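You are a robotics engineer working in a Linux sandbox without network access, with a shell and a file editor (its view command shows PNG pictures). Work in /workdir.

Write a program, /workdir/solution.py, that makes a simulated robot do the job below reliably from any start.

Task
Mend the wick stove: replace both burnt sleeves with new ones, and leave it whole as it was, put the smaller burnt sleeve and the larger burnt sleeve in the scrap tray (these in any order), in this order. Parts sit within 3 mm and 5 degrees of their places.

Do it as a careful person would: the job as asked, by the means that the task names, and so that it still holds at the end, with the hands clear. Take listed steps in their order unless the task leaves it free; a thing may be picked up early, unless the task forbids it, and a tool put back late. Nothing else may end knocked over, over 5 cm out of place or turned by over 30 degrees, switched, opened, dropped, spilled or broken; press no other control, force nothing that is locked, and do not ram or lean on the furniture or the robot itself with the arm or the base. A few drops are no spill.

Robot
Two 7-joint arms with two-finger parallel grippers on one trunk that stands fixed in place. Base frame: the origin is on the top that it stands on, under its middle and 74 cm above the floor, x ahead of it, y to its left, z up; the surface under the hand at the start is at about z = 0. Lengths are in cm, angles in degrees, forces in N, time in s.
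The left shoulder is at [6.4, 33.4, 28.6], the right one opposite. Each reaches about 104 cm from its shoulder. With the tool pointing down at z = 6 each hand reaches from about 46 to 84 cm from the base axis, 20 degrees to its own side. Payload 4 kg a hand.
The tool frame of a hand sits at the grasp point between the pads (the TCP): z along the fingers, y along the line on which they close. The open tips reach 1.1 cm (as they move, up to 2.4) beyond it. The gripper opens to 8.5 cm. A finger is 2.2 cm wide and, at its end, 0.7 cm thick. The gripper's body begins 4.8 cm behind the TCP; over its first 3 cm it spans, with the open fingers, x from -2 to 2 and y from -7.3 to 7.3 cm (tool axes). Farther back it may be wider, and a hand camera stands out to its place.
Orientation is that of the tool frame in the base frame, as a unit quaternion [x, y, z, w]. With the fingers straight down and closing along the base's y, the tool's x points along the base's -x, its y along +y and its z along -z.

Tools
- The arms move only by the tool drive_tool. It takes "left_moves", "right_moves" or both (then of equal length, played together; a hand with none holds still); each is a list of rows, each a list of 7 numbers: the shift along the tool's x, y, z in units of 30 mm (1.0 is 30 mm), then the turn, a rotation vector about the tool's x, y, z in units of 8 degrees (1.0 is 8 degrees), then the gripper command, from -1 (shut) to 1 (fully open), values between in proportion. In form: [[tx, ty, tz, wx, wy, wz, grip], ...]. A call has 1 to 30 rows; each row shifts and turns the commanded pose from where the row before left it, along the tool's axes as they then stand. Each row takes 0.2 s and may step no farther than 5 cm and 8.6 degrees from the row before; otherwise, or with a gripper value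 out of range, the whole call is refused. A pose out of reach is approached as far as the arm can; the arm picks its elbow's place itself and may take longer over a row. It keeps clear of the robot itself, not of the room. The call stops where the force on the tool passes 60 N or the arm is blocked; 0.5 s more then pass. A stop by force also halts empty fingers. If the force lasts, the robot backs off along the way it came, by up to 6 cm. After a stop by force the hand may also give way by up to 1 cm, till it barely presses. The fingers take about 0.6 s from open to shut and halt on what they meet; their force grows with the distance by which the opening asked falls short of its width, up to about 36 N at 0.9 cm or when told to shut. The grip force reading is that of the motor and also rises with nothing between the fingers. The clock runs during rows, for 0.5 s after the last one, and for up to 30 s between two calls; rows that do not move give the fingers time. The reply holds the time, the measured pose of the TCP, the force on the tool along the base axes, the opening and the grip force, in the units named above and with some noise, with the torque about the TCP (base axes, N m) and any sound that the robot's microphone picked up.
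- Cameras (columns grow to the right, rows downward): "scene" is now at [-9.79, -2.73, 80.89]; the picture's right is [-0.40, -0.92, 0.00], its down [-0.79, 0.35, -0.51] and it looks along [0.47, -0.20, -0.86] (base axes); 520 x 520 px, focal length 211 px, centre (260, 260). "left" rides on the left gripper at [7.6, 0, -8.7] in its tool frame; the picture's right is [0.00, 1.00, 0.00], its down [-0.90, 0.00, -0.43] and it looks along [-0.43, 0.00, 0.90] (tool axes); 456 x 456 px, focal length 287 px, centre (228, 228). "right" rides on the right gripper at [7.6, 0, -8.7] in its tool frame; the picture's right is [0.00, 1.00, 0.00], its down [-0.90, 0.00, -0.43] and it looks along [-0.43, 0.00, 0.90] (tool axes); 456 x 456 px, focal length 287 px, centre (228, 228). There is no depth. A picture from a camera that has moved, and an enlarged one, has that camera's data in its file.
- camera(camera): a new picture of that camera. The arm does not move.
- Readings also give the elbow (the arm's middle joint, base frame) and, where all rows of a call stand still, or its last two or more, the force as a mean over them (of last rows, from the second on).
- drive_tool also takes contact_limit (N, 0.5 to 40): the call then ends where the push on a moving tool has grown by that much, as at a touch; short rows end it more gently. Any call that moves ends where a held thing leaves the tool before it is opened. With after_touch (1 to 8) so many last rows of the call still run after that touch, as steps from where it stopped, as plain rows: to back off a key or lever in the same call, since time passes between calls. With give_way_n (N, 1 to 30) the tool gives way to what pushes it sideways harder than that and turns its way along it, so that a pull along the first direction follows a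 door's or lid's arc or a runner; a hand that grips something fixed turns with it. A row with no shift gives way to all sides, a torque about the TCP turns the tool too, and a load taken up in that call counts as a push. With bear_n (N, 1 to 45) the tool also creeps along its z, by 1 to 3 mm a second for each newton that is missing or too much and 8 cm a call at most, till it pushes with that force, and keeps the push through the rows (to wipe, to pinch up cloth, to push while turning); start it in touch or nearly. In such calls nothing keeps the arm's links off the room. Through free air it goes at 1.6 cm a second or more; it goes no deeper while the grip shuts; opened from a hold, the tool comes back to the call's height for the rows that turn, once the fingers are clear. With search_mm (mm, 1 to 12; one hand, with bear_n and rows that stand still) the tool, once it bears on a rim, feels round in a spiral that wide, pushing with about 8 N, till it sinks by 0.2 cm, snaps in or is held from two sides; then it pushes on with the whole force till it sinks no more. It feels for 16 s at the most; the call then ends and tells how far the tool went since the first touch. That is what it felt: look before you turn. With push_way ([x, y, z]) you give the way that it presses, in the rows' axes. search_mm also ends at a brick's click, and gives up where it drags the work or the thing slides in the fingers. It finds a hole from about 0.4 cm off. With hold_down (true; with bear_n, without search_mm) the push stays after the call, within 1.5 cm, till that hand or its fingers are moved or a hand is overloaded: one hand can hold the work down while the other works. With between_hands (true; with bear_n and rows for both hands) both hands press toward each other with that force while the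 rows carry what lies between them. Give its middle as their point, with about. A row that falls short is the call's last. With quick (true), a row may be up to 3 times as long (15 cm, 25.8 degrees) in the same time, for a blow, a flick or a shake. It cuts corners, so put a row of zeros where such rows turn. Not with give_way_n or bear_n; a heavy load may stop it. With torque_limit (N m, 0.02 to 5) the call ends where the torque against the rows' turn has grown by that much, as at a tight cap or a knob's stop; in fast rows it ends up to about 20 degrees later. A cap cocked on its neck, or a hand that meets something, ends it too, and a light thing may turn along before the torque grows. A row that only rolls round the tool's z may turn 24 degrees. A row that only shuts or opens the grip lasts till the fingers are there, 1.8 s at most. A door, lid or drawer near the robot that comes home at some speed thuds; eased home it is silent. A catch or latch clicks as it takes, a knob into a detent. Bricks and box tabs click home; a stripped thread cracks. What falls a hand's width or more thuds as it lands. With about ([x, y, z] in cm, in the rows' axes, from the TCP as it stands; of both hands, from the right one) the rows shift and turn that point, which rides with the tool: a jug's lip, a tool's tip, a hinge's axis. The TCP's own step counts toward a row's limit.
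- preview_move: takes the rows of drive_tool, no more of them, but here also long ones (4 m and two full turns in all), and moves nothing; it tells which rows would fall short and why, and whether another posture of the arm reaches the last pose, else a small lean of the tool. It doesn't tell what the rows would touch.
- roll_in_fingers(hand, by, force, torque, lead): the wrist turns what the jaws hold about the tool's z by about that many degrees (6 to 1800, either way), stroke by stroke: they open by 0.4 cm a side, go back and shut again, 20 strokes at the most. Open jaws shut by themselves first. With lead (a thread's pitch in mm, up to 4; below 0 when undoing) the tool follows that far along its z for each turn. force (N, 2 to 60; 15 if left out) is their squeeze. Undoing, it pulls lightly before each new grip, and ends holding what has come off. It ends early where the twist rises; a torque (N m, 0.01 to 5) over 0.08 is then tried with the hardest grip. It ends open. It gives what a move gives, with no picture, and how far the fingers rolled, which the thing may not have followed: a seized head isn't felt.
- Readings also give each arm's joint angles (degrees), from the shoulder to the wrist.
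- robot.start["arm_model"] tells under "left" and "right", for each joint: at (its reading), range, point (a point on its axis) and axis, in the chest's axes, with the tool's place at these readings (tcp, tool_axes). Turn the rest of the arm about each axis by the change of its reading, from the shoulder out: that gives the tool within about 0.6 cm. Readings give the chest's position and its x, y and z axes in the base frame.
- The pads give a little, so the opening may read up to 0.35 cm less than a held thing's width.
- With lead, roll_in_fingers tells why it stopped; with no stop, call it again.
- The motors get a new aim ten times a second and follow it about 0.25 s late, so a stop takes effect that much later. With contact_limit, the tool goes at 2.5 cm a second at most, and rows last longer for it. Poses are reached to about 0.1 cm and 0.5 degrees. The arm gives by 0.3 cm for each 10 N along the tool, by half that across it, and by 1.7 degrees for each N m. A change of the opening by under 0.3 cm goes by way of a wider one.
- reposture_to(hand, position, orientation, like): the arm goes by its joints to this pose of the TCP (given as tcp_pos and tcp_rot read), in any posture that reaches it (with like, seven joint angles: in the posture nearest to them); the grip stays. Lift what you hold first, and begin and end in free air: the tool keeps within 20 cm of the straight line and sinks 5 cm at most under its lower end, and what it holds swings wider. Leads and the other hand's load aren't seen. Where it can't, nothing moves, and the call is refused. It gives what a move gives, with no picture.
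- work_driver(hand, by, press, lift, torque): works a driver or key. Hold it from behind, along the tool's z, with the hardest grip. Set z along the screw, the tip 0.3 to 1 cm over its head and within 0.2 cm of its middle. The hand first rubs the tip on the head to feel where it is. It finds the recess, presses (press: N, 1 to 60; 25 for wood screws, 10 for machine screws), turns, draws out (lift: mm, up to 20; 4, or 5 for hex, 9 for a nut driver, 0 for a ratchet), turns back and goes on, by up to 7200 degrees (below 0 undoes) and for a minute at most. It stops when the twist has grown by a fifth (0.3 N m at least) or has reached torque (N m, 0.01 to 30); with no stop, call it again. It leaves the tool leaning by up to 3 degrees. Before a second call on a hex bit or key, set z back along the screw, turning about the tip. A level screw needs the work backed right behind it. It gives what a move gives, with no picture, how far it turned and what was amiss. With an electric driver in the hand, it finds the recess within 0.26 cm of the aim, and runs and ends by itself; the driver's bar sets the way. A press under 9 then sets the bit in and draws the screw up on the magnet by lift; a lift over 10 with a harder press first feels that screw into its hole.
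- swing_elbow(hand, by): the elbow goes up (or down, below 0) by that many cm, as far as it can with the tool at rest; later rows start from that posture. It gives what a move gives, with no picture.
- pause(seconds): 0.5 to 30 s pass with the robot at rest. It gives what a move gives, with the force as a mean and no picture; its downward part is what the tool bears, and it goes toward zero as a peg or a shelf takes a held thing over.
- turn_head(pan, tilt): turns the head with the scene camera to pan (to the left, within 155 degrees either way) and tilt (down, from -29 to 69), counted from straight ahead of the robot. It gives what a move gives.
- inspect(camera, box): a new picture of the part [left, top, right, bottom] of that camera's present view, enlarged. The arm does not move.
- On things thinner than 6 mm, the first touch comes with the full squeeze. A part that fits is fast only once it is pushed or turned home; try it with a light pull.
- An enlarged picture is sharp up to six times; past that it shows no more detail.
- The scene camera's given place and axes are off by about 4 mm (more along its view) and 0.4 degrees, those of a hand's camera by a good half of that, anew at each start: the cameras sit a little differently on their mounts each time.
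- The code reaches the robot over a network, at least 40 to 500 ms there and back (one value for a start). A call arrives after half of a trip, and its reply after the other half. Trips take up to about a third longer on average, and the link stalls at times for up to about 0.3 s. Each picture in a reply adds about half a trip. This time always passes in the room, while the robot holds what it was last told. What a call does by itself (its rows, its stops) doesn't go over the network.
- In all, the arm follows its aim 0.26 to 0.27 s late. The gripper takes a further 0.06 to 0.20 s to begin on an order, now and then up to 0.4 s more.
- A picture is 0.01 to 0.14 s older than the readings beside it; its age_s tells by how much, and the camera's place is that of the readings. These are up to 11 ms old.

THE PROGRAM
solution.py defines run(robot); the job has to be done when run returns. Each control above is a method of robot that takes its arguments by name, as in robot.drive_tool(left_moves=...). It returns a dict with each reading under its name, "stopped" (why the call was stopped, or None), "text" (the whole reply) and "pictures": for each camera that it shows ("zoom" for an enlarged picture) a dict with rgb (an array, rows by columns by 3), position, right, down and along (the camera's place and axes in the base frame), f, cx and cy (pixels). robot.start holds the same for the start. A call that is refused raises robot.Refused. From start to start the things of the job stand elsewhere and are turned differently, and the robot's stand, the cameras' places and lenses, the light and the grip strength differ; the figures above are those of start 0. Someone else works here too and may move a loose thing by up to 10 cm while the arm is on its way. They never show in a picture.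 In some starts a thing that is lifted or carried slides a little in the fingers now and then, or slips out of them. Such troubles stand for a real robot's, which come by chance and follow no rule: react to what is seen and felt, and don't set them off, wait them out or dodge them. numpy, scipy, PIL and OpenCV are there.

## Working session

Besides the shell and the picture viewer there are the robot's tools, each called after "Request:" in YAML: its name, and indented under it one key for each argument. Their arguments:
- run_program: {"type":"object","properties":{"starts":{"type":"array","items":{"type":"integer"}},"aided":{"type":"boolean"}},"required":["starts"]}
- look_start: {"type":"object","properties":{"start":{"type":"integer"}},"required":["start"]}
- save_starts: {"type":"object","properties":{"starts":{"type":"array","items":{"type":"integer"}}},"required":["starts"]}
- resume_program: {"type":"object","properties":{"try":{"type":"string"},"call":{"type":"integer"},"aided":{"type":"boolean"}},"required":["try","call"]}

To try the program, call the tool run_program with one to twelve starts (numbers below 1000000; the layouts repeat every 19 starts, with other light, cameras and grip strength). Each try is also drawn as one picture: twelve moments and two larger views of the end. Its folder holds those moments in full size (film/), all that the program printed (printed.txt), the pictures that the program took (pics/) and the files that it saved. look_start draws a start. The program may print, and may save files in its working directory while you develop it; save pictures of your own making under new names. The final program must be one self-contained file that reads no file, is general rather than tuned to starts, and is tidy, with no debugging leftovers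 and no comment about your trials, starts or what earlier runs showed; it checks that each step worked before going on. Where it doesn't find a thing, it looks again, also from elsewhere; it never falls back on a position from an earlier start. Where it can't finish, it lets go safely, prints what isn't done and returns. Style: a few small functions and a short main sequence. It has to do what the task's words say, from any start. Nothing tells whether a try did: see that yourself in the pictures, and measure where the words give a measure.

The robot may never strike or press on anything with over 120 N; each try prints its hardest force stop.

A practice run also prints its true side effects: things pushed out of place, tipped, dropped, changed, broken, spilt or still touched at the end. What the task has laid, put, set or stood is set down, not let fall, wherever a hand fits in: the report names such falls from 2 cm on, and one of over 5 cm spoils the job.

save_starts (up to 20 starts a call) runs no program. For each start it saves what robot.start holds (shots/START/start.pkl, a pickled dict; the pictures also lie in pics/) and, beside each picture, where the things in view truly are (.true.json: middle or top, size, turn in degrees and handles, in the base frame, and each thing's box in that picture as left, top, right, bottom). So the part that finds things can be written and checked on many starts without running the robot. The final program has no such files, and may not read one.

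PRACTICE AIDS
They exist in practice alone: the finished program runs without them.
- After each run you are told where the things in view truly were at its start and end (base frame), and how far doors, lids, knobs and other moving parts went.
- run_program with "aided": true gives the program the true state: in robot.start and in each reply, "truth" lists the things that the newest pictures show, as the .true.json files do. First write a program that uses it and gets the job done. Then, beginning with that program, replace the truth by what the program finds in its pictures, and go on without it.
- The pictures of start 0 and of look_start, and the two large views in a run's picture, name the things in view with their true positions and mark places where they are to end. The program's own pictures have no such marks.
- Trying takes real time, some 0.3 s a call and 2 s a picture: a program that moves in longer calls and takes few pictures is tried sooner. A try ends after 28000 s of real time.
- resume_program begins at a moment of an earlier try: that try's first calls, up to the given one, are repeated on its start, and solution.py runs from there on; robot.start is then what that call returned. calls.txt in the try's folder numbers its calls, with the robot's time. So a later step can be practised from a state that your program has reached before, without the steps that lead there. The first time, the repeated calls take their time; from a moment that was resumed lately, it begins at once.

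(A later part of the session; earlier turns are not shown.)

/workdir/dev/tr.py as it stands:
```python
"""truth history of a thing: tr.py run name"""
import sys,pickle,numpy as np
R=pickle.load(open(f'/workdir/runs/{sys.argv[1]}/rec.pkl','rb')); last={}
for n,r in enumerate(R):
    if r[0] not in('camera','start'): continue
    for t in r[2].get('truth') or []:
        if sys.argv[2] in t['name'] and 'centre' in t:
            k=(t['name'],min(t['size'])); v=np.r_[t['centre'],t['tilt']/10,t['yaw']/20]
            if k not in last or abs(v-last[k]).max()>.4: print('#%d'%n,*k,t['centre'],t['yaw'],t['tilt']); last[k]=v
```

Request:
run_program:
  starts: [18,2,4,6,7,37]
  aided: true

```text
start 18: the program ran to its end; ended at 395 s after 96 calls; force stops 0; side effects: none; picture: runs/017_start18/film.png
truly, at the start (base frame, cm): new sleeve middle [10.0, 2.3, 3.4], turned -135.0 degrees; new sleeve middle [17.1, -3.8, 4.2], turned -17.0 degrees; flame spreader middle [38.9, 37.5, 17.6], turned -135.0 degrees; pan support middle [39.6, 36.8, 20.6], turned -135.0 degrees; burnt sleeve middle [38.9, 37.5, 12.7], turned -135.0 degrees; burnt sleeve middle [38.9, 37.5, 11.9], turned -135.0 degrees; stove scrap top [24.3, 16.1, 0.4], turned -159.0 degrees; leaflet middle [41.0, -2.7, 13.3], turned -138.0 degrees; wick stove body middle [38.7, 37.6, 10.4], turned -135.0 degrees; scrap tray middle [24.3, 16.1, 1.3], turned -159.0 degrees
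truly, at the end (base frame, cm): new sleeve middle [10.0, 2.3, 3.4], turned -135.0 degrees; new sleeve middle [17.1, -3.8, 4.2], turned -17.0 degrees
mishap #28 the arm was stopped on its way
found #37 pan support [39. 37. 21.] 0 err [-0.63  0.59  0.  ] tilt 0
TEST DROP #57 pan support 2
mishap #87 the arm was stopped on its way
mishap #90 the arm was stopped on its way
mishap #93 the arm was stopped on its way
Cannot go on: the arm was stopped on its way
Not done: set aside the flame spreader
Not done: set aside the larger burnt sleeve
Not done: set aside the smaller burnt sleeve
Not done: fit in the smaller new sleeve
Not done: fit in the larger new sleeve
Not done: fit in the flame spreader
Not done: fit in the pan support
Not done: scrap the smaller burnt sleeve
Not done: scrap the larger burnt sleeve

start 2: the program ran to its end; ended at 1020 s after 410 calls; force stops 0; side effects: none; picture: runs/017_start2/film.png
truly, at the start (base frame, cm): new sleeve middle [30.7, -22.4, 3.4], turned -48.0 degrees; new sleeve middle [41.9, -58.8, 4.2], turned 105.0 degrees; flame spreader middle [12.0, -10.6, 17.6], turned -45.0 degrees; pan support middle [12.7, -9.9, 20.6], turned -45.0 degrees; burnt sleeve middle [12.0, -10.6, 11.9], turned -45.0 degrees; stove scrap top [43.5, -37.1, 0.4], turned -59.0 degrees; leaflet middle [63.3, -16.6, 13.3], turned -52.0 degrees; scrap tray middle [43.5, -37.1, 1.3], turned -59.0 degrees
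truly, at the end (base frame, cm): new sleeve middle [11.9, -10.6, 11.9], turned -47.0 degrees; new sleeve middle [12.1, -10.6, 12.7], turned -130.0 degrees; flame spreader middle [12.0, -10.6, 17.6], turned -60.0 degrees; pan support middle [12.6, -10.0, 20.6], turned -45.0 degrees; burnt sleeve middle [46.0, -41.2, 4.6], turned -39.0 degrees; burnt sleeve middle [41.5, -33.6, 3.8], turned -62.0 degrees; stove scrap top [43.5, -37.1, 0.4], turned -59.0 degrees; scrap tray middle [43.5, -37.1, 1.3], turned -59.0 degrees; leaflet middle [63.3, -16.6, 13.3], turned -52.0 degrees
TEST DROP #52 flame spreader 3
found #61 flame spreader [ 2. 14.  1.] 1 err [-0.01  0.09 -0.3 ] tilt 0
TEST DROP #99 larger burnt sleeve 2
found #108 larger burnt sleeve [ 12. -10.  12.] 0 err [-0.05  0.03 -0.  ] tilt 0
TEST DROP #170 smaller new sleeve 4
found #179 smaller new sleeve [ 37. -54.   3.] 0 err [ 0.13 -0.22 -0.97] tilt 0
TEST DROP #195 smaller new sleeve 1
found #204 smaller new sleeve [ 36. -59.   2.] 84 err [ 0.02 -0.33 -0.38] tilt 90
mishap #225 the arm was stopped on its way
found #234 smaller new sleeve [ 30. -35.   2.] 89 err [-0.03  0.03 -0.09] tilt 90

start 4: the program ran to its end; ended at 746 s after 268 calls; force stops 0; side effects: stove scrap tipped; stove scrap was pushed out of place; stove scrap was dropped, not set down; picture: runs/017_start4/film.png
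truly, at the start (base frame, cm): new sleeve middle [60.0, -39.6, 3.4], turned 119.0 degrees; new sleeve middle [34.4, -19.8, 4.2], turned 39.0 degrees; flame spreader middle [12.0, -10.6, 17.6], turned -45.0 degrees; pan support middle [12.7, -9.9, 20.6], turned -45.0 degrees; burnt sleeve middle [12.0, -10.6, 11.9], turned -45.0 degrees; stove scrap top [32.6, -37.8, 0.4], turned -136.0 degrees; leaflet middle [59.0, -11.1, 13.3], turned -44.0 degrees; scrap tray middle [32.6, -37.8, 1.3], turned -136.0 degrees
truly, at the end (base frame, cm): new sleeve middle [60.0, -39.6, 3.4], turned 119.0 degrees; new sleeve middle [61.5, -45.7, 2.0], turned 65.0 degrees; flame spreader middle [55.1, -58.2, 1.4], turned -16.0 degrees; pan support middle [27.7, 11.7, 1.0], turned -45.0 degrees; burnt sleeve middle [47.9, -45.1, 4.2], turned -44.0 degrees; burnt sleeve middle [41.0, -55.2, 3.4], turned -48.0 degrees
TEST DROP #51 flame spreader 8
found #60 flame spreader [13.  2.  2.] 142 err [ 0.02 -0.02  0.1 ] tilt 144
mishap #79 the fingers met something on their way to the flame spreader
found #89 flame spreader [13.  2.  1.] 143 err [ 0.02 -0.05  0.08] tilt 144
slid #111 flame spreader <-0.81 -0.11 -1.68|2.4 -8.3 0.9>
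slid #118 flame spreader <-0.29 0.09 -0.58|-1.2 3.7 -1.1>
moved #125 flame spreader 3.3
TEST DROP #187 smaller new sleeve 1
found #196 smaller new sleeve [ 35. -20.   4.] 0 err [ 0.03 -0.04 -0.6 ] tilt 0
TEST DROP #213 smaller new sleeve 7
found #222 smaller new sleeve [ 25. -31.   2.] 90 err [-0.21  0.59  0.2 ] tilt 90
mishap #244 the smaller new sleeve does not come to rest where it should
mishap #250 the smaller new sleeve does not come to rest where it should
mishap #257 the smaller new sleeve does not come to rest where it should
Cannot go on: the smaller new sleeve does not come to rest where it should
mishap #263 the smaller new sleeve does not come to rest where it should
Not done: fit in the smaller new sleeve
Not done: fit in the larger new sleeve
Not done: fit in the flame spreader
Not done: fit in the pan support
Not done: scrap the smaller burnt sleeve
Not done: scrap the larger burnt sleeve

start 6: the program ran to its end; ended at 1948 s after 791 calls; force stops 0; side effects: none; picture: runs/017_start6/film.png
truly, at the start (base frame, cm): new sleeve middle [43.3, -21.1, 3.4], turned -49.0 degrees; new sleeve middle [40.5, -41.3, 4.2], turned 150.0 degrees; flame spreader middle [12.0, -10.6, 17.6], turned -45.0 degrees; pan support middle [12.7, -9.9, 20.6], turned -45.0 degrees; burnt sleeve middle [12.0, -10.6, 12.7], turned -45.0 degrees; burnt sleeve middle [12.0, -10.6, 11.9], turned -45.0 degrees; stove scrap top [29.4, -30.0, 0.4], turned 6.0 degrees; leaflet middle [62.3, -15.5, 13.3], turned -50.0 degrees
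truly, at the end (base frame, cm): new sleeve middle [12.0, -10.6, 11.9], turned 27.0 degrees; new sleeve middle [12.0, -10.6, 12.7], turned -150.0 degrees; flame spreader middle [12.0, -10.6, 17.6], turned -42.0 degrees; pan support middle [19.6, 27.9, 1.0], turned 26.0 degrees; burnt sleeve middle [43.8, 9.8, 4.2], turned -149.0 degrees; burnt sleeve middle [32.0, -12.0, 3.4], turned -45.0 degrees; stove scrap top [29.4, -30.0, 0.4], turned 6.0 degrees
TEST DROP #28 pan support 1
found #37 pan support [ 12. -10.  18.] 3 err [-0.19 -0.96  0.09] tilt 3
TEST DROP #56 pan support 4
found #65 pan support [7. 7. 3.] 161 err [-0.9  -0.01  0.13] tilt 160
moved #103 pan support inf
moved #105 pan support 3.7
moved #136 pan support inf
moved #139 pan support 5.8
moved #171 pan support inf
moved #178 pan support 4.8
moved #212 pan support inf
moved #219 pan support 4.8
moved #251 pan support 8.3
moved #284 pan support inf
TEST DROP #346 smaller burnt sleeve 6
found #355 smaller burnt sleeve [ 9. 14.  2.] 89 err [-0.01  0.11 -0.27] tilt 90
mishap #363 the arm was stopped on its way
found #372 smaller burnt sleeve [ 9. 14.  2.] 89 err [ 0.07  0.09 -0.18] tilt 90
mishap #379 the arm was stopped on its way
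found #387 smaller burnt sleeve [ 9. 14.  2.] 89 err [ 0.07  0.09 -0.19] tilt 90
moved #487 pan support 2.4
moved #515 pan support inf
moved #521 pan support 5.8
moved #550 pan support inf
moved #557 pan support 3.4
moved #587 pan support inf
moved #590 pan support 9.5
moved #621 pan support inf
moved #628 pan support 3.4
moved #664 pan support inf
moved #670 pan support 2.9
moved #702 pan support inf
moved #704 pan support 3.1
moved #733 pan support inf
moved #736 pan support 3.8
mishap #765 the arm was stopped on its way
mishap #768 the arm was stopped on its way
mishap #771 the arm was stopped on its way
mishap #774 the arm was stopped on its way
mishap #777 the arm was stopped on its way
Cannot go on: the arm was stopped on its way
mishap #784 the arm was stopped on its way
Not done: fit in the pan support
Not done: scrap the smaller burnt sleeve
Not done: scrap the larger burnt sleeve

start 7: the program ran to its end; ended at 245 s after 75 calls; force stops 0; side effects: none; picture: runs/017_start7/film.png
truly, at the start (base frame, cm): new sleeve middle [51.8, -35.3, 3.4], turned 69.0 degrees; new sleeve middle [47.0, -59.5, 4.2], turned 37.0 degrees; flame spreader middle [12.0, -10.6, 17.6], turned -45.0 degrees; pan support middle [12.7, -9.9, 20.6], turned -45.0 degrees; burnt sleeve middle [12.0, -10.6, 11.9], turned -45.0 degrees; stove scrap top [28.6, -36.5, 0.4], turned -114.0 degrees; leaflet middle [51.3, -6.4, 13.3], turned -45.0 degrees
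truly, at the end (base frame, cm): new sleeve middle [51.8, -35.3, 3.4], turned 69.0 degrees; new sleeve middle [47.0, -59.5, 4.2], turned 37.0 degrees; flame spreader middle [12.1, -10.6, 17.6], turned -45.0 degrees; pan support middle [15.6, 11.7, 1.0], turned 10.0 degrees; burnt sleeve middle [12.1, -10.6, 12.7], turned -45.0 degrees; burnt sleeve middle [12.1, -10.6, 11.9], turned -45.0 degrees; stove scrap top [28.6, -36.5, 0.4], turned -114.0 degrees; wick stove body middle [11.9, -10.8, 10.4], turned -45.0 degrees
TEST DROP #28 pan support 2
found #37 pan support [13. -1.  5.] 45 err [-0.47 -0.82  0.4 ] tilt 45
mishap #58 the arm was stopped on its way
mishap #61 the arm was stopped on its way
mishap #64 the arm was stopped on its way
mishap #67 the arm was stopped on its way
Cannot go on: the arm was stopped on its way
mishap #70 the arm was stopped on its way
Not done: set aside the pan support
Not done: set aside the flame spreader
Not done: set aside the larger burnt sleeve
Not done: set aside the smaller burnt sleeve
Not done: fit in the smaller new sleeve
Not done: fit in the larger new sleeve
Not done: fit in the flame spreader
Not done: fit in the pan support
Not done: scrap the smaller burnt sleeve
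Not done: scrap the larger burnt sleeve

start 37: the program ran to its end; ended at 423 s after 118 calls; force stops 0; side effects: none; picture: runs/017_start37/film.png
truly, at the start (base frame, cm): new sleeve middle [10.0, 2.3, 3.4], turned -135.0 degrees; new sleeve middle [17.1, -3.8, 4.2], turned -17.0 degrees; flame spreader middle [38.9, 37.5, 17.6], turned -135.0 degrees; pan support middle [39.6, 36.8, 20.6], turned -135.0 degrees; burnt sleeve middle [38.9, 37.5, 12.7], turned -135.0 degrees; burnt sleeve middle [38.9, 37.5, 11.9], turned -135.0 degrees; stove scrap top [24.3, 16.1, 0.4], turned -159.0 degrees; leaflet middle [41.0, -2.7, 13.3], turned -138.0 degrees; scrap tray middle [24.3, 16.1, 1.3], turned -159.0 degrees; wick stove body middle [38.7, 37.6, 10.4], turned -135.0 degrees
truly, at the end (base frame, cm): new sleeve middle [10.0, 2.3, 3.4], turned -135.0 degrees; new sleeve middle [17.1, -3.8, 4.2], turned -17.0 degrees; flame spreader middle [38.9, 37.4, 17.6], turned -135.0 degrees; pan support middle [55.4, 63.2, 1.0], turned 121.0 degrees; burnt sleeve middle [38.9, 37.4, 11.9], turned -135.0 degrees; stove scrap top [24.3, 16.1, 0.4], turned -159.0 degrees; wick stove body middle [38.8, 37.6, 10.4], turned -135.0 degrees
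TEST DROP #28 pan support 3
found #39 pan support [64. 39.  1.] 179 err [ 0.48  0.7  -0.02] tilt 180
moved #72 pan support 7.9
mishap #93 the pan support sits badly in the fingers
mishap #97 the pan support sits badly in the fingers
mishap #101 the pan support sits badly in the fingers
mishap #105 the pan support sits badly in the fingers
mishap #109 the pan support sits badly in the fingers
Cannot go on: the pan support sits badly in the fingers
mishap #113 the pan support sits badly in the fingers
Not done: set aside the pan support
Not done: set aside the flame spreader
Not done: set aside the larger burnt sleeve
Not done: set aside the smaller burnt sleeve
Not done: fit in the smaller new sleeve
Not done: fit in the larger new sleeve
Not done: fit in the flame spreader
Not done: fit in the pan support
Not done: scrap the smaller burnt sleeve
Not done: scrap the larger burnt sleeve
```

```bash
cd /workdir && cat > dev/f.sh <<'E'
f () 
{ 
    awk -v a="#$2 " -v b="#$3 " 'index($0,a){p=1} p{print} index($0,b){exit}' runs/$1/log.txt | sed -E 's/^ *//; s/drive //; s/the commanded pose is now the measured one//; s/ t [0-9.]+//; s/(left|right) hand out of reach, approached as far as the arm can: row 1$//; s/(left|right) hand out of reach, approached as far as the arm can: row [0-9]+ //; s/ \(1 is at the shoulder\)//; s/([0-9]\.[0-9])[0-9]([ |])/\1\2/g' | grep -v camera | cut -c1-${4:-200}
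}
E
. dev/f.sh; f 017_start18 26 29; f 017_start18 80 88; echo; f 017_start7 52 59; echo; f 017_start4 232 245; python3 dev/tr.py 017_start4 tray
```

```text
#26 <41.8 38.1 23.7|14.9 -0.1 0.1> F 1 1 -3 gap 0.7 J 6 12 17 107 -4 61 -2 10
< check_hold None pan support <-3.0 -0.1 -2.6|-0.2 0.0 0.0> 0.6 err [-0.6  0.5 -0.05] tilt 0
> set_aside  pan support
> travel  <61.9 28.9 5.4|15.2 -0.0 180.0>
#28 <50.6 39.9 26.0|14.9 0.1 0.0> F 0 -1 -1 gap 0.0 J 3 22 17 88 -7 71 0  !! stopped in row 7 (left hand): the held thing left the tool; 
MISHAP the arm was stopped on its way
> draw_back 
#29 <50.5 39.9 26.1|14.9 0.1 0.1> F 0 0 -1 gap 0.0 J 3 22 17 89 -6 71 0 
#80 swing <-12.6 -10.5 43.9|-113.0 -0.1 -0.1> F 0 0 0 gap 8.5 J 105 25 -16 52 7 104 -5  !! 
> travel  <-12.8 -10.5 44.0|131.7 0.0 -180.0>
#82 <-12.6 -10.5 44.0|-149.1 -0.1 0.1> F 0 0 1 gap 8.5 J 101 25 -24 51 10 105 29 
#83 <-12.7 -10.6 48.6|-150.7 -5.0 3.6> F 0 0 0 gap 8.5 J 100 22 -25 47 10 106 31  !! (row 3: the arm would meet the robot's body; short by 2.4 cm and 3.0 degrees)
#84 <-12.9 -10.4 44.0|131.7 0.5 -0.1> F 0 0 1 gap 8.5 J 96 28 -38 51 18 106 103 
#85 swing <-12.9 -10.4 44.0|131.7 0.5 -0.1> F -1 1 0 gap 8.5 J 101 26 -25 51 12 105 107  !! 
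< recognise [0 None] pan support 
< recognise [0 None] pan support 
< sightings [[0.7 <30.8 24.7 5.4|-7.6 27.3 153.3>] [0.6 <30.4 24.5 4.7|-7.9 27.9 -26.1>]] pan support tint [-0.0  0.26] err [-16.6  -19.7    0.93] tilt 23
< recognise [0 <36.7 29.9 -0.2|-4.3 25.4 151.5>] pan support 
< sightings [[0.5 <45.5 38.3 11.4|54.9 88.6 -78.3>] [0.4 <45.7 40.4 11.2|-134.1 38.6 -84.1>]] pan support tint [0.2 0.21] err [-2.1 -5.0  7.71] tilt 23
< recognise [0.2 <52.3 45.9 6.7|-25.3 84.9 -160.9>] pan support err [4.6 2.5 2.92] tilt 23
< recognise [0 None] pan support 
> travel  <53.7 39.1 44.0|-108.3 0.0 -180.0>
#87 <-12.9 -10.5 46.0|131.8 1.1 2.4> F 0 -1 0 gap 8.5 J 101 24 -26 49 11 106 108  !! (row 1: the arm would meet the robot's body; short by 0.4 cm and 1.0 degrees)
MISHAP the arm was stopped on its way
> draw_back 
#88 <-12.9 -10.5 46.0|131.8 1.2 2.4> F 0 0 0 gap 8.5 J 101 24 -26 49 11 106 108 

#52 <15.6 0.5 7.8|-5.2 0.0 -41.2> F 1 2 0 gap 0.7 J 71 54 -11 84 11 85 -92 
#54 <15.6 0.5 9.1|-5.2 -0.1 -41.3> F 0 0 -3 gap 0.7 J 71 52 -11 84 11 87 -92 10
< check_hold None pan support <-2.4 -0.0 -3.9|-0.5 -19.9 0.2> 0.6 err [-0.4 -0.7  0.42] tilt 45
> set_aside  pan support
> travel  <22.9 22.6 5.6|90.4 19.9 180.0>
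#56 <14.8 9.6 19.9|22.5 5.9 -28.9> F -1 0 -4 gap 0.7 J 75 45 -18 69 18 97 -70 
#57 swing <14.8 9.5 20.0|22.5 5.9 -28.9> F 0 -1 -3 gap 0.7 J 77 44 -15 69 16 97 -68  !! 
#58 <14.4 12.9 19.9|33.6 8.2 -23.9> F 0 0 -2 gap 0.7 J 77 46 -18 66 18 96 -59  !! (row 2: the arm would meet the other arm; short by 1.1 cm and 4.0 degrees)
MISHAP the arm was stopped on its way
> draw_back 
#59 <14.4 12.9 19.9|33.5 8.1 -23.9> F 0 0 -2 gap 0.7 J 77 46 -18 66 18 96 -59 

#232 <28.5 -29.9 3.3|21.1 10.5 0.9> F -1 0 0 gap 6.0 J -3 33 -16 136 24 24 -13 
#233 <28.4 -30.0 3.4|20.5 10.3 0.7> F 0 0 4 gap 4.2 J -3 32 -16 137 24 24 -13 
#235 <28.4 -29.8 4.7|20.7 10.1 1.1> F 1 1 -2 gap 4.2 J -5 30 -18 136 22 27 -11 10
< check_hold None smaller new sleeve <-7.5 0.1 -2.8|-2.0 79.7 -2.1> 0.7 err [0.0 0.0 0.08] tilt 90
> set_aside  smaller new sleeve
> travel  <65.6 -54.0 13.3|-15.2 -72.0 -179.5>
#237 <60.5 -41.9 18.2|-7.3 2.2 0.3> F 0 0 -2 gap 4.2 J -19 42 -18 71 12 72 -6 
#238 <65.8 -53.8 18.1|-14.4 0.2 0.1> F 0 0 -2 gap 4.2 J -25 52 -14 50 11 80 -1 
#239 <66.6 -53.8 13.3|-14.6 -21.9 0.4> F 0 -1 -2 gap 4.2 J -29 42 -16 85 15 33 -6 
#240 <66.4 -53.8 13.4|-15.1 -49.8 0.3> F 0 0 -3 gap 4.2 J -24 39 -2 115 11 -23 -5 
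#241 <65.7 -54.0 13.3|-15.1 -71.9 0.4> F 0 0 -3 gap 4.2 J -33 53 -12 126 8 -69 10 
< check_hold None smaller new sleeve <-7.5 0.1 -2.8|-6.2 79.7 -6.0> 0.7 err [-0.0  0.    0.07] tilt 172
> lower  <66.0 -54.0 0.2|-15.0 7.7 0.0> 1.00
#243 <65.7 -54.1 11.4|-13.9 -72.4 -0.1> F 0 0 0 gap 4.2 J -33 57 -12 125 9 -72 10 3.5 TOUCH
#244 <65.7 -54.1 11.4|-13.9 -72.4 -0.1> F 0 0 0 gap 4.2 J -33 57 -12 125 9 -72 10 3.5 TOUCH
MISHAP the smaller new sleeve does not come to rest where it should
> draw_back 
#245 <65.7 -54.1 11.4|-14.2 -72.4 0.1> F -1 0 0 gap 4.2 J -33 57 -12 125 9 -72 10 
#0 scrap tray 2.6 [32.6, -37.8, 1.3] -136.0 0
#234 scrap tray 2.6 [29.9, -38.3, 1.3] -159.0 0
#236 scrap tray 2.6 [29.8, -38.1, 2.3] -159.0 2
#242 scrap tray 2.6 [65.5, -62.6, 11.4] 164.0 82
#248 scrap tray 2.6 [62.5, -59.8, 11.4] 165.0 72
#254 scrap tray 2.6 [61.4, -67.2, 11.3] 148.0 81
```

```bash
cd /workdir && . dev/f.sh; f 017_start6 84 106 150; python3 dev/tr.py 017_start6 support | sed -n 5,22p | tr '\n' ';'; echo; f 017_start18 57 68 130 | grep -v "^#\|travel"; python3 dev/rp.py 017_start6 87 96 103 105 017_start37 93 017_start4 229 017_start18 62 66
```

```text
#84 <12.7 13.6 6.3|-0.7 58.7 -9.5> F 0 -1 -4 gap 0.8 J 51 69 -14 67 -29 88 -43 3.5
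< check_hold None pan support <1.9 -0.0 0.6|180.0 39.9 -179.8> 0.6 err [-0.8 -0.0  0.27] tilt 160
> set_aside  pan support
> travel  <60.6 -50.9 7.5|-14.7 -62.0 179.9>
#86 <12.8 13.8 20.7|-0.8 58.7 -9.4> F 0 -1 -3 gap 0.8 J 50 56 -16 66 -31 99 -52 
#87 swing <12.8 13.8 20.6|-0.8 58.7 -9.4> F 0 0 -2 gap 0.8 J 55 55 -5 66 -38 102 -48  !! 
#88 <12.4 13.5 15.6|4.8 32.0 -3.3> F -1 1 -2 gap 0.8 J 67 43 3 81 -28 78 -48 
#89 <12.6 13.5 15.6|7.5 0.2 0.1> F 0 0 -3 gap 0.8 J 90 31 12 95 -8 55 -67 
#90 <46.2 -30.9 13.0|-8.9 0.0 0.0> F 0 0 -3 gap 0.8 J 19 27 23 111 -14 46 2 
#91 <60.4 -50.9 12.6|-14.7 -0.3 -0.2> F 0 0 -4 gap 0.8 J -6 46 23 74 -18 63 16 
#92 swing <60.4 -50.9 12.6|-14.7 -0.3 -0.2> F 0 0 -3 gap 0.8 J -7 46 22 74 -18 63 16  !! 
#93 <60.4 -50.8 7.8|-14.9 -22.4 0.1> F 0 0 -2 gap 0.8 J -13 39 10 104 -28 17 30 
#94 <60.4 -50.8 7.6|-14.7 -50.7 -0.2> F 0 0 -2 gap 0.8 J -36 47 -21 128 -7 -44 21 
#95 swing <60.4 -50.8 7.6|-14.5 -50.8 -0.2> F 0 0 -2 gap 0.8 J -32 46 -15 128 -3 -44 15  !! 
#96 <60.7 -50.9 7.4|-15.2 -62.2 0.0> F 0 1 -1 gap 0.8 J -33 56 -15 132 2 -69 14 
< check_hold None pan support <1.9 0.0 0.5|180.0 39.9 179.9> 0.6 err [ 0.2 -0.0 -0.95] tilt 78
#98 <60.6 -50.9 7.5|-15.2 -62.2 0.0> F 0 0 -3 gap 0.8 J -33 56 -15 132 2 -68 14 
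> lower  <61.0 -51.0 6.7|-15.0 78.1 -0.0> 1.00
#99 <60.6 -50.7 6.4|-15.2 -62.1 0.0> F 0 0 -3 gap 0.8 J -32 58 -15 132 2 -70 15 3.5
#100 <60.6 -50.8 4.8|-15.2 -62.4 0.2> F 0 0 0 gap 0.8 J -32 61 -14 131 3 -73 15 3.5 TOUCH
#101 <60.6 -50.8 4.7|-15.4 -61.9 0.4> F -1 0 -3 gap 2.7 J -32 61 -14 131 3 -72 15 
#102 <45.5 -47.0 14.8|-15.2 0.3 -0.0> F 0 0 -1 gap 2.7 J -20 26 -1 105 1 50 4 
< spot inf <61.0 -51.0 0.0|-15.0 0.0 0.0> 0.0 err [ 6.7 -0.9 -6.6] tilt 90
> travel  <63.9 -51.8 12.7|-15.0 0.0 180.0>
#104 <63.9 -51.7 12.6|-15.2 0.0 0.0> F 0 1 0 gap 2.7 J -18 50 0 64 0 67 3 
< sightings [[0.7 <62.2 -48.1 2.0|-61.9 -0.2 -179.7>] [0.6 <62.2 -48.1 1.1|-61.8 0.0 0.0>]] pan support tint [0.0 0.01] err [-0.8  0.0  0.03] tilt 180
< spot 3.7 <62.2 -48.1 2.0|-61.9 -0.2 -179.7> 0.7 err [-0.8  0.0  0.03] tilt 180
> travel  <63.1 -46.6 12.8|-121.9 0.0 -180.0>
#106 <63.1 -46.6 12.9|-121.8 0.1 0.1> F 0 0 0 gap 2.7 J -1 48 26 70 -21 67 -94 
#61 pan support 2.0 [8.3, 7.3, 2.4] 97.0 160;#85 pan support 2.0 [14.8, 13.7, 3.8] 97.0 160;#97 pan support 2.0 [61.9, -51.2, 10.5] 75.0 78;#103 pan support 2.0 [54.3, -50.1, 7.6] 113.0 90;#105 pan support 2.0 [63.1, -48.2, 1.0] 88.0 180;#120 pan support 2.0 [63.3, -48.2, 2.4] 88.0 180;#129 pan support 2.0 [39.9, 11.4, 9.4] -10.0 78;#136 pan support 2.0 [34.6, 12.6, 1.0] -61.0 180;#156 pan support 2.0 [34.6, 12.5, 2.5] -60.0 180;#165 pan support 2.0 [54.6, -60.4, 10.6] 60.0 68;#171 pan support 2.0 [50.8, -57.6, 7.9] 61.0 92;#178 pan support 2.0 [59.3, -60.3, 1.0] 82.0 180;#197 pan support 2.0 [59.4, -60.3, 2.4] 82.0 180;#206 pan support 2.0 [39.3, 15.5, 9.0] -63.0 68;#212 pan support 2.0 [35.0, 10.9, 2.9] 37.0 156;#219 pan support 2.0 [34.9, 12.0, 1.0] 41.0 180;#235 pan support 2.0 [35.0, 12.1, 2.5] 42.0 180;#246 pan support 2.0 [58.4, -66.8, 9.2] -88.0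 68;
MISHAP the arm was stopped on its way
> draw_back 
< draw_back pan support 
> take_stock  pan support
> search  pan support
< sightings [[0.4 <45.8 43.1 0.0|-43.9 0.0 0.0>] [0.4 <45.8 43.1 0.1|-43.4 -1.3 177.1>]] pan support tint [0.0 0.18] err [-1.1 -0.
< sightings [[0.4 <44.6 43.9 1.0|-47.6 2.1 168.8>] [0.4 <44.9 43.8 1.1|-46.0 0.0 0.0>]] pan support tint [0.0 0.18] err [-2.5 -0.3
< sightings [[0.4 <45.8 43.7 2.5|-45.8 2.5 164.3>] [0.4 <46.3 44.6 0.5|-48.0 -1.9 176.2>]] pan support tint [0.0 0.2 ] err [-1.3 -
< recognise [0 <45.5 43.4 -0.0|-46.0 0.0 0.0>] pan support 
< recognise [0 None] pan support 
< sightings [[0.6 <45.9 43.4 2.8|78.0 18.4 11.5>] [0.6 <46.1 43.6 3.4|77.9 17.6 -168.4>]] pan support tint [0.0 0.18] err [-0.8 -0
< sightings [[0.6 <45.8 43.4 2.8|77.9 19.1 12.0>] [0.6 <46.0 43.6 3.5|-44.8 2.3 157.5>]] pan support tint [0.0 0.17] err [-0.8 -0.
< sightings [[0.6 <45.8 43.4 2.6|77.6 18.9 11.4>] [0.6 <46.0 43.7 3.1|76.9 18.1 -168.0>]] pan support tint [0.0 0.19] err [-0.8 -0
< recognise [0 <45.8 43.4 2.9|77.9 19.0 11.7>] pan support 
< sightings [[0.4 <45.5 42.7 5.0|-51.0 3.5 -178.7>] [0.4 <45.5 42.7 4.1|-51.6 3.5 3.2>]] pan support tint [0.0 0.2 ] err [-1.4 -1.
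< sightings [[0.6 <46.0 43.6 3.6|-44.6 1.1 158.5>] [0.4 <45.9 42.9 3.9|-46.2 -2.3 -12.2>]] pan support tint [0.0 0.17] err [-1.2 -
< sightings [[0.4 <46.6 42.1 9.2|78.1 28.2 -171.6>] [0.4 <46.4 41.7 8.5|78.0 28.8 8.3>]] pan support tint [0.0 0.2 ] err [-0.5 -2.
< recognise [0 <46.1 43.6 3.6|-44.3 0.1 157.8>] pan support 
< sightings [[0.3 <44.5 29.7 21.8|169.5 52.9 155.5>]] pan support tint [0.0 0.13] err [ -1.6 -14.0  17.64] tilt 23
< recognise [0.0 <41.1 27.5 15.9|170.2 52.6 155.1>] pan support err [ -5.0 -16.2  11.7 ] tilt 23
```

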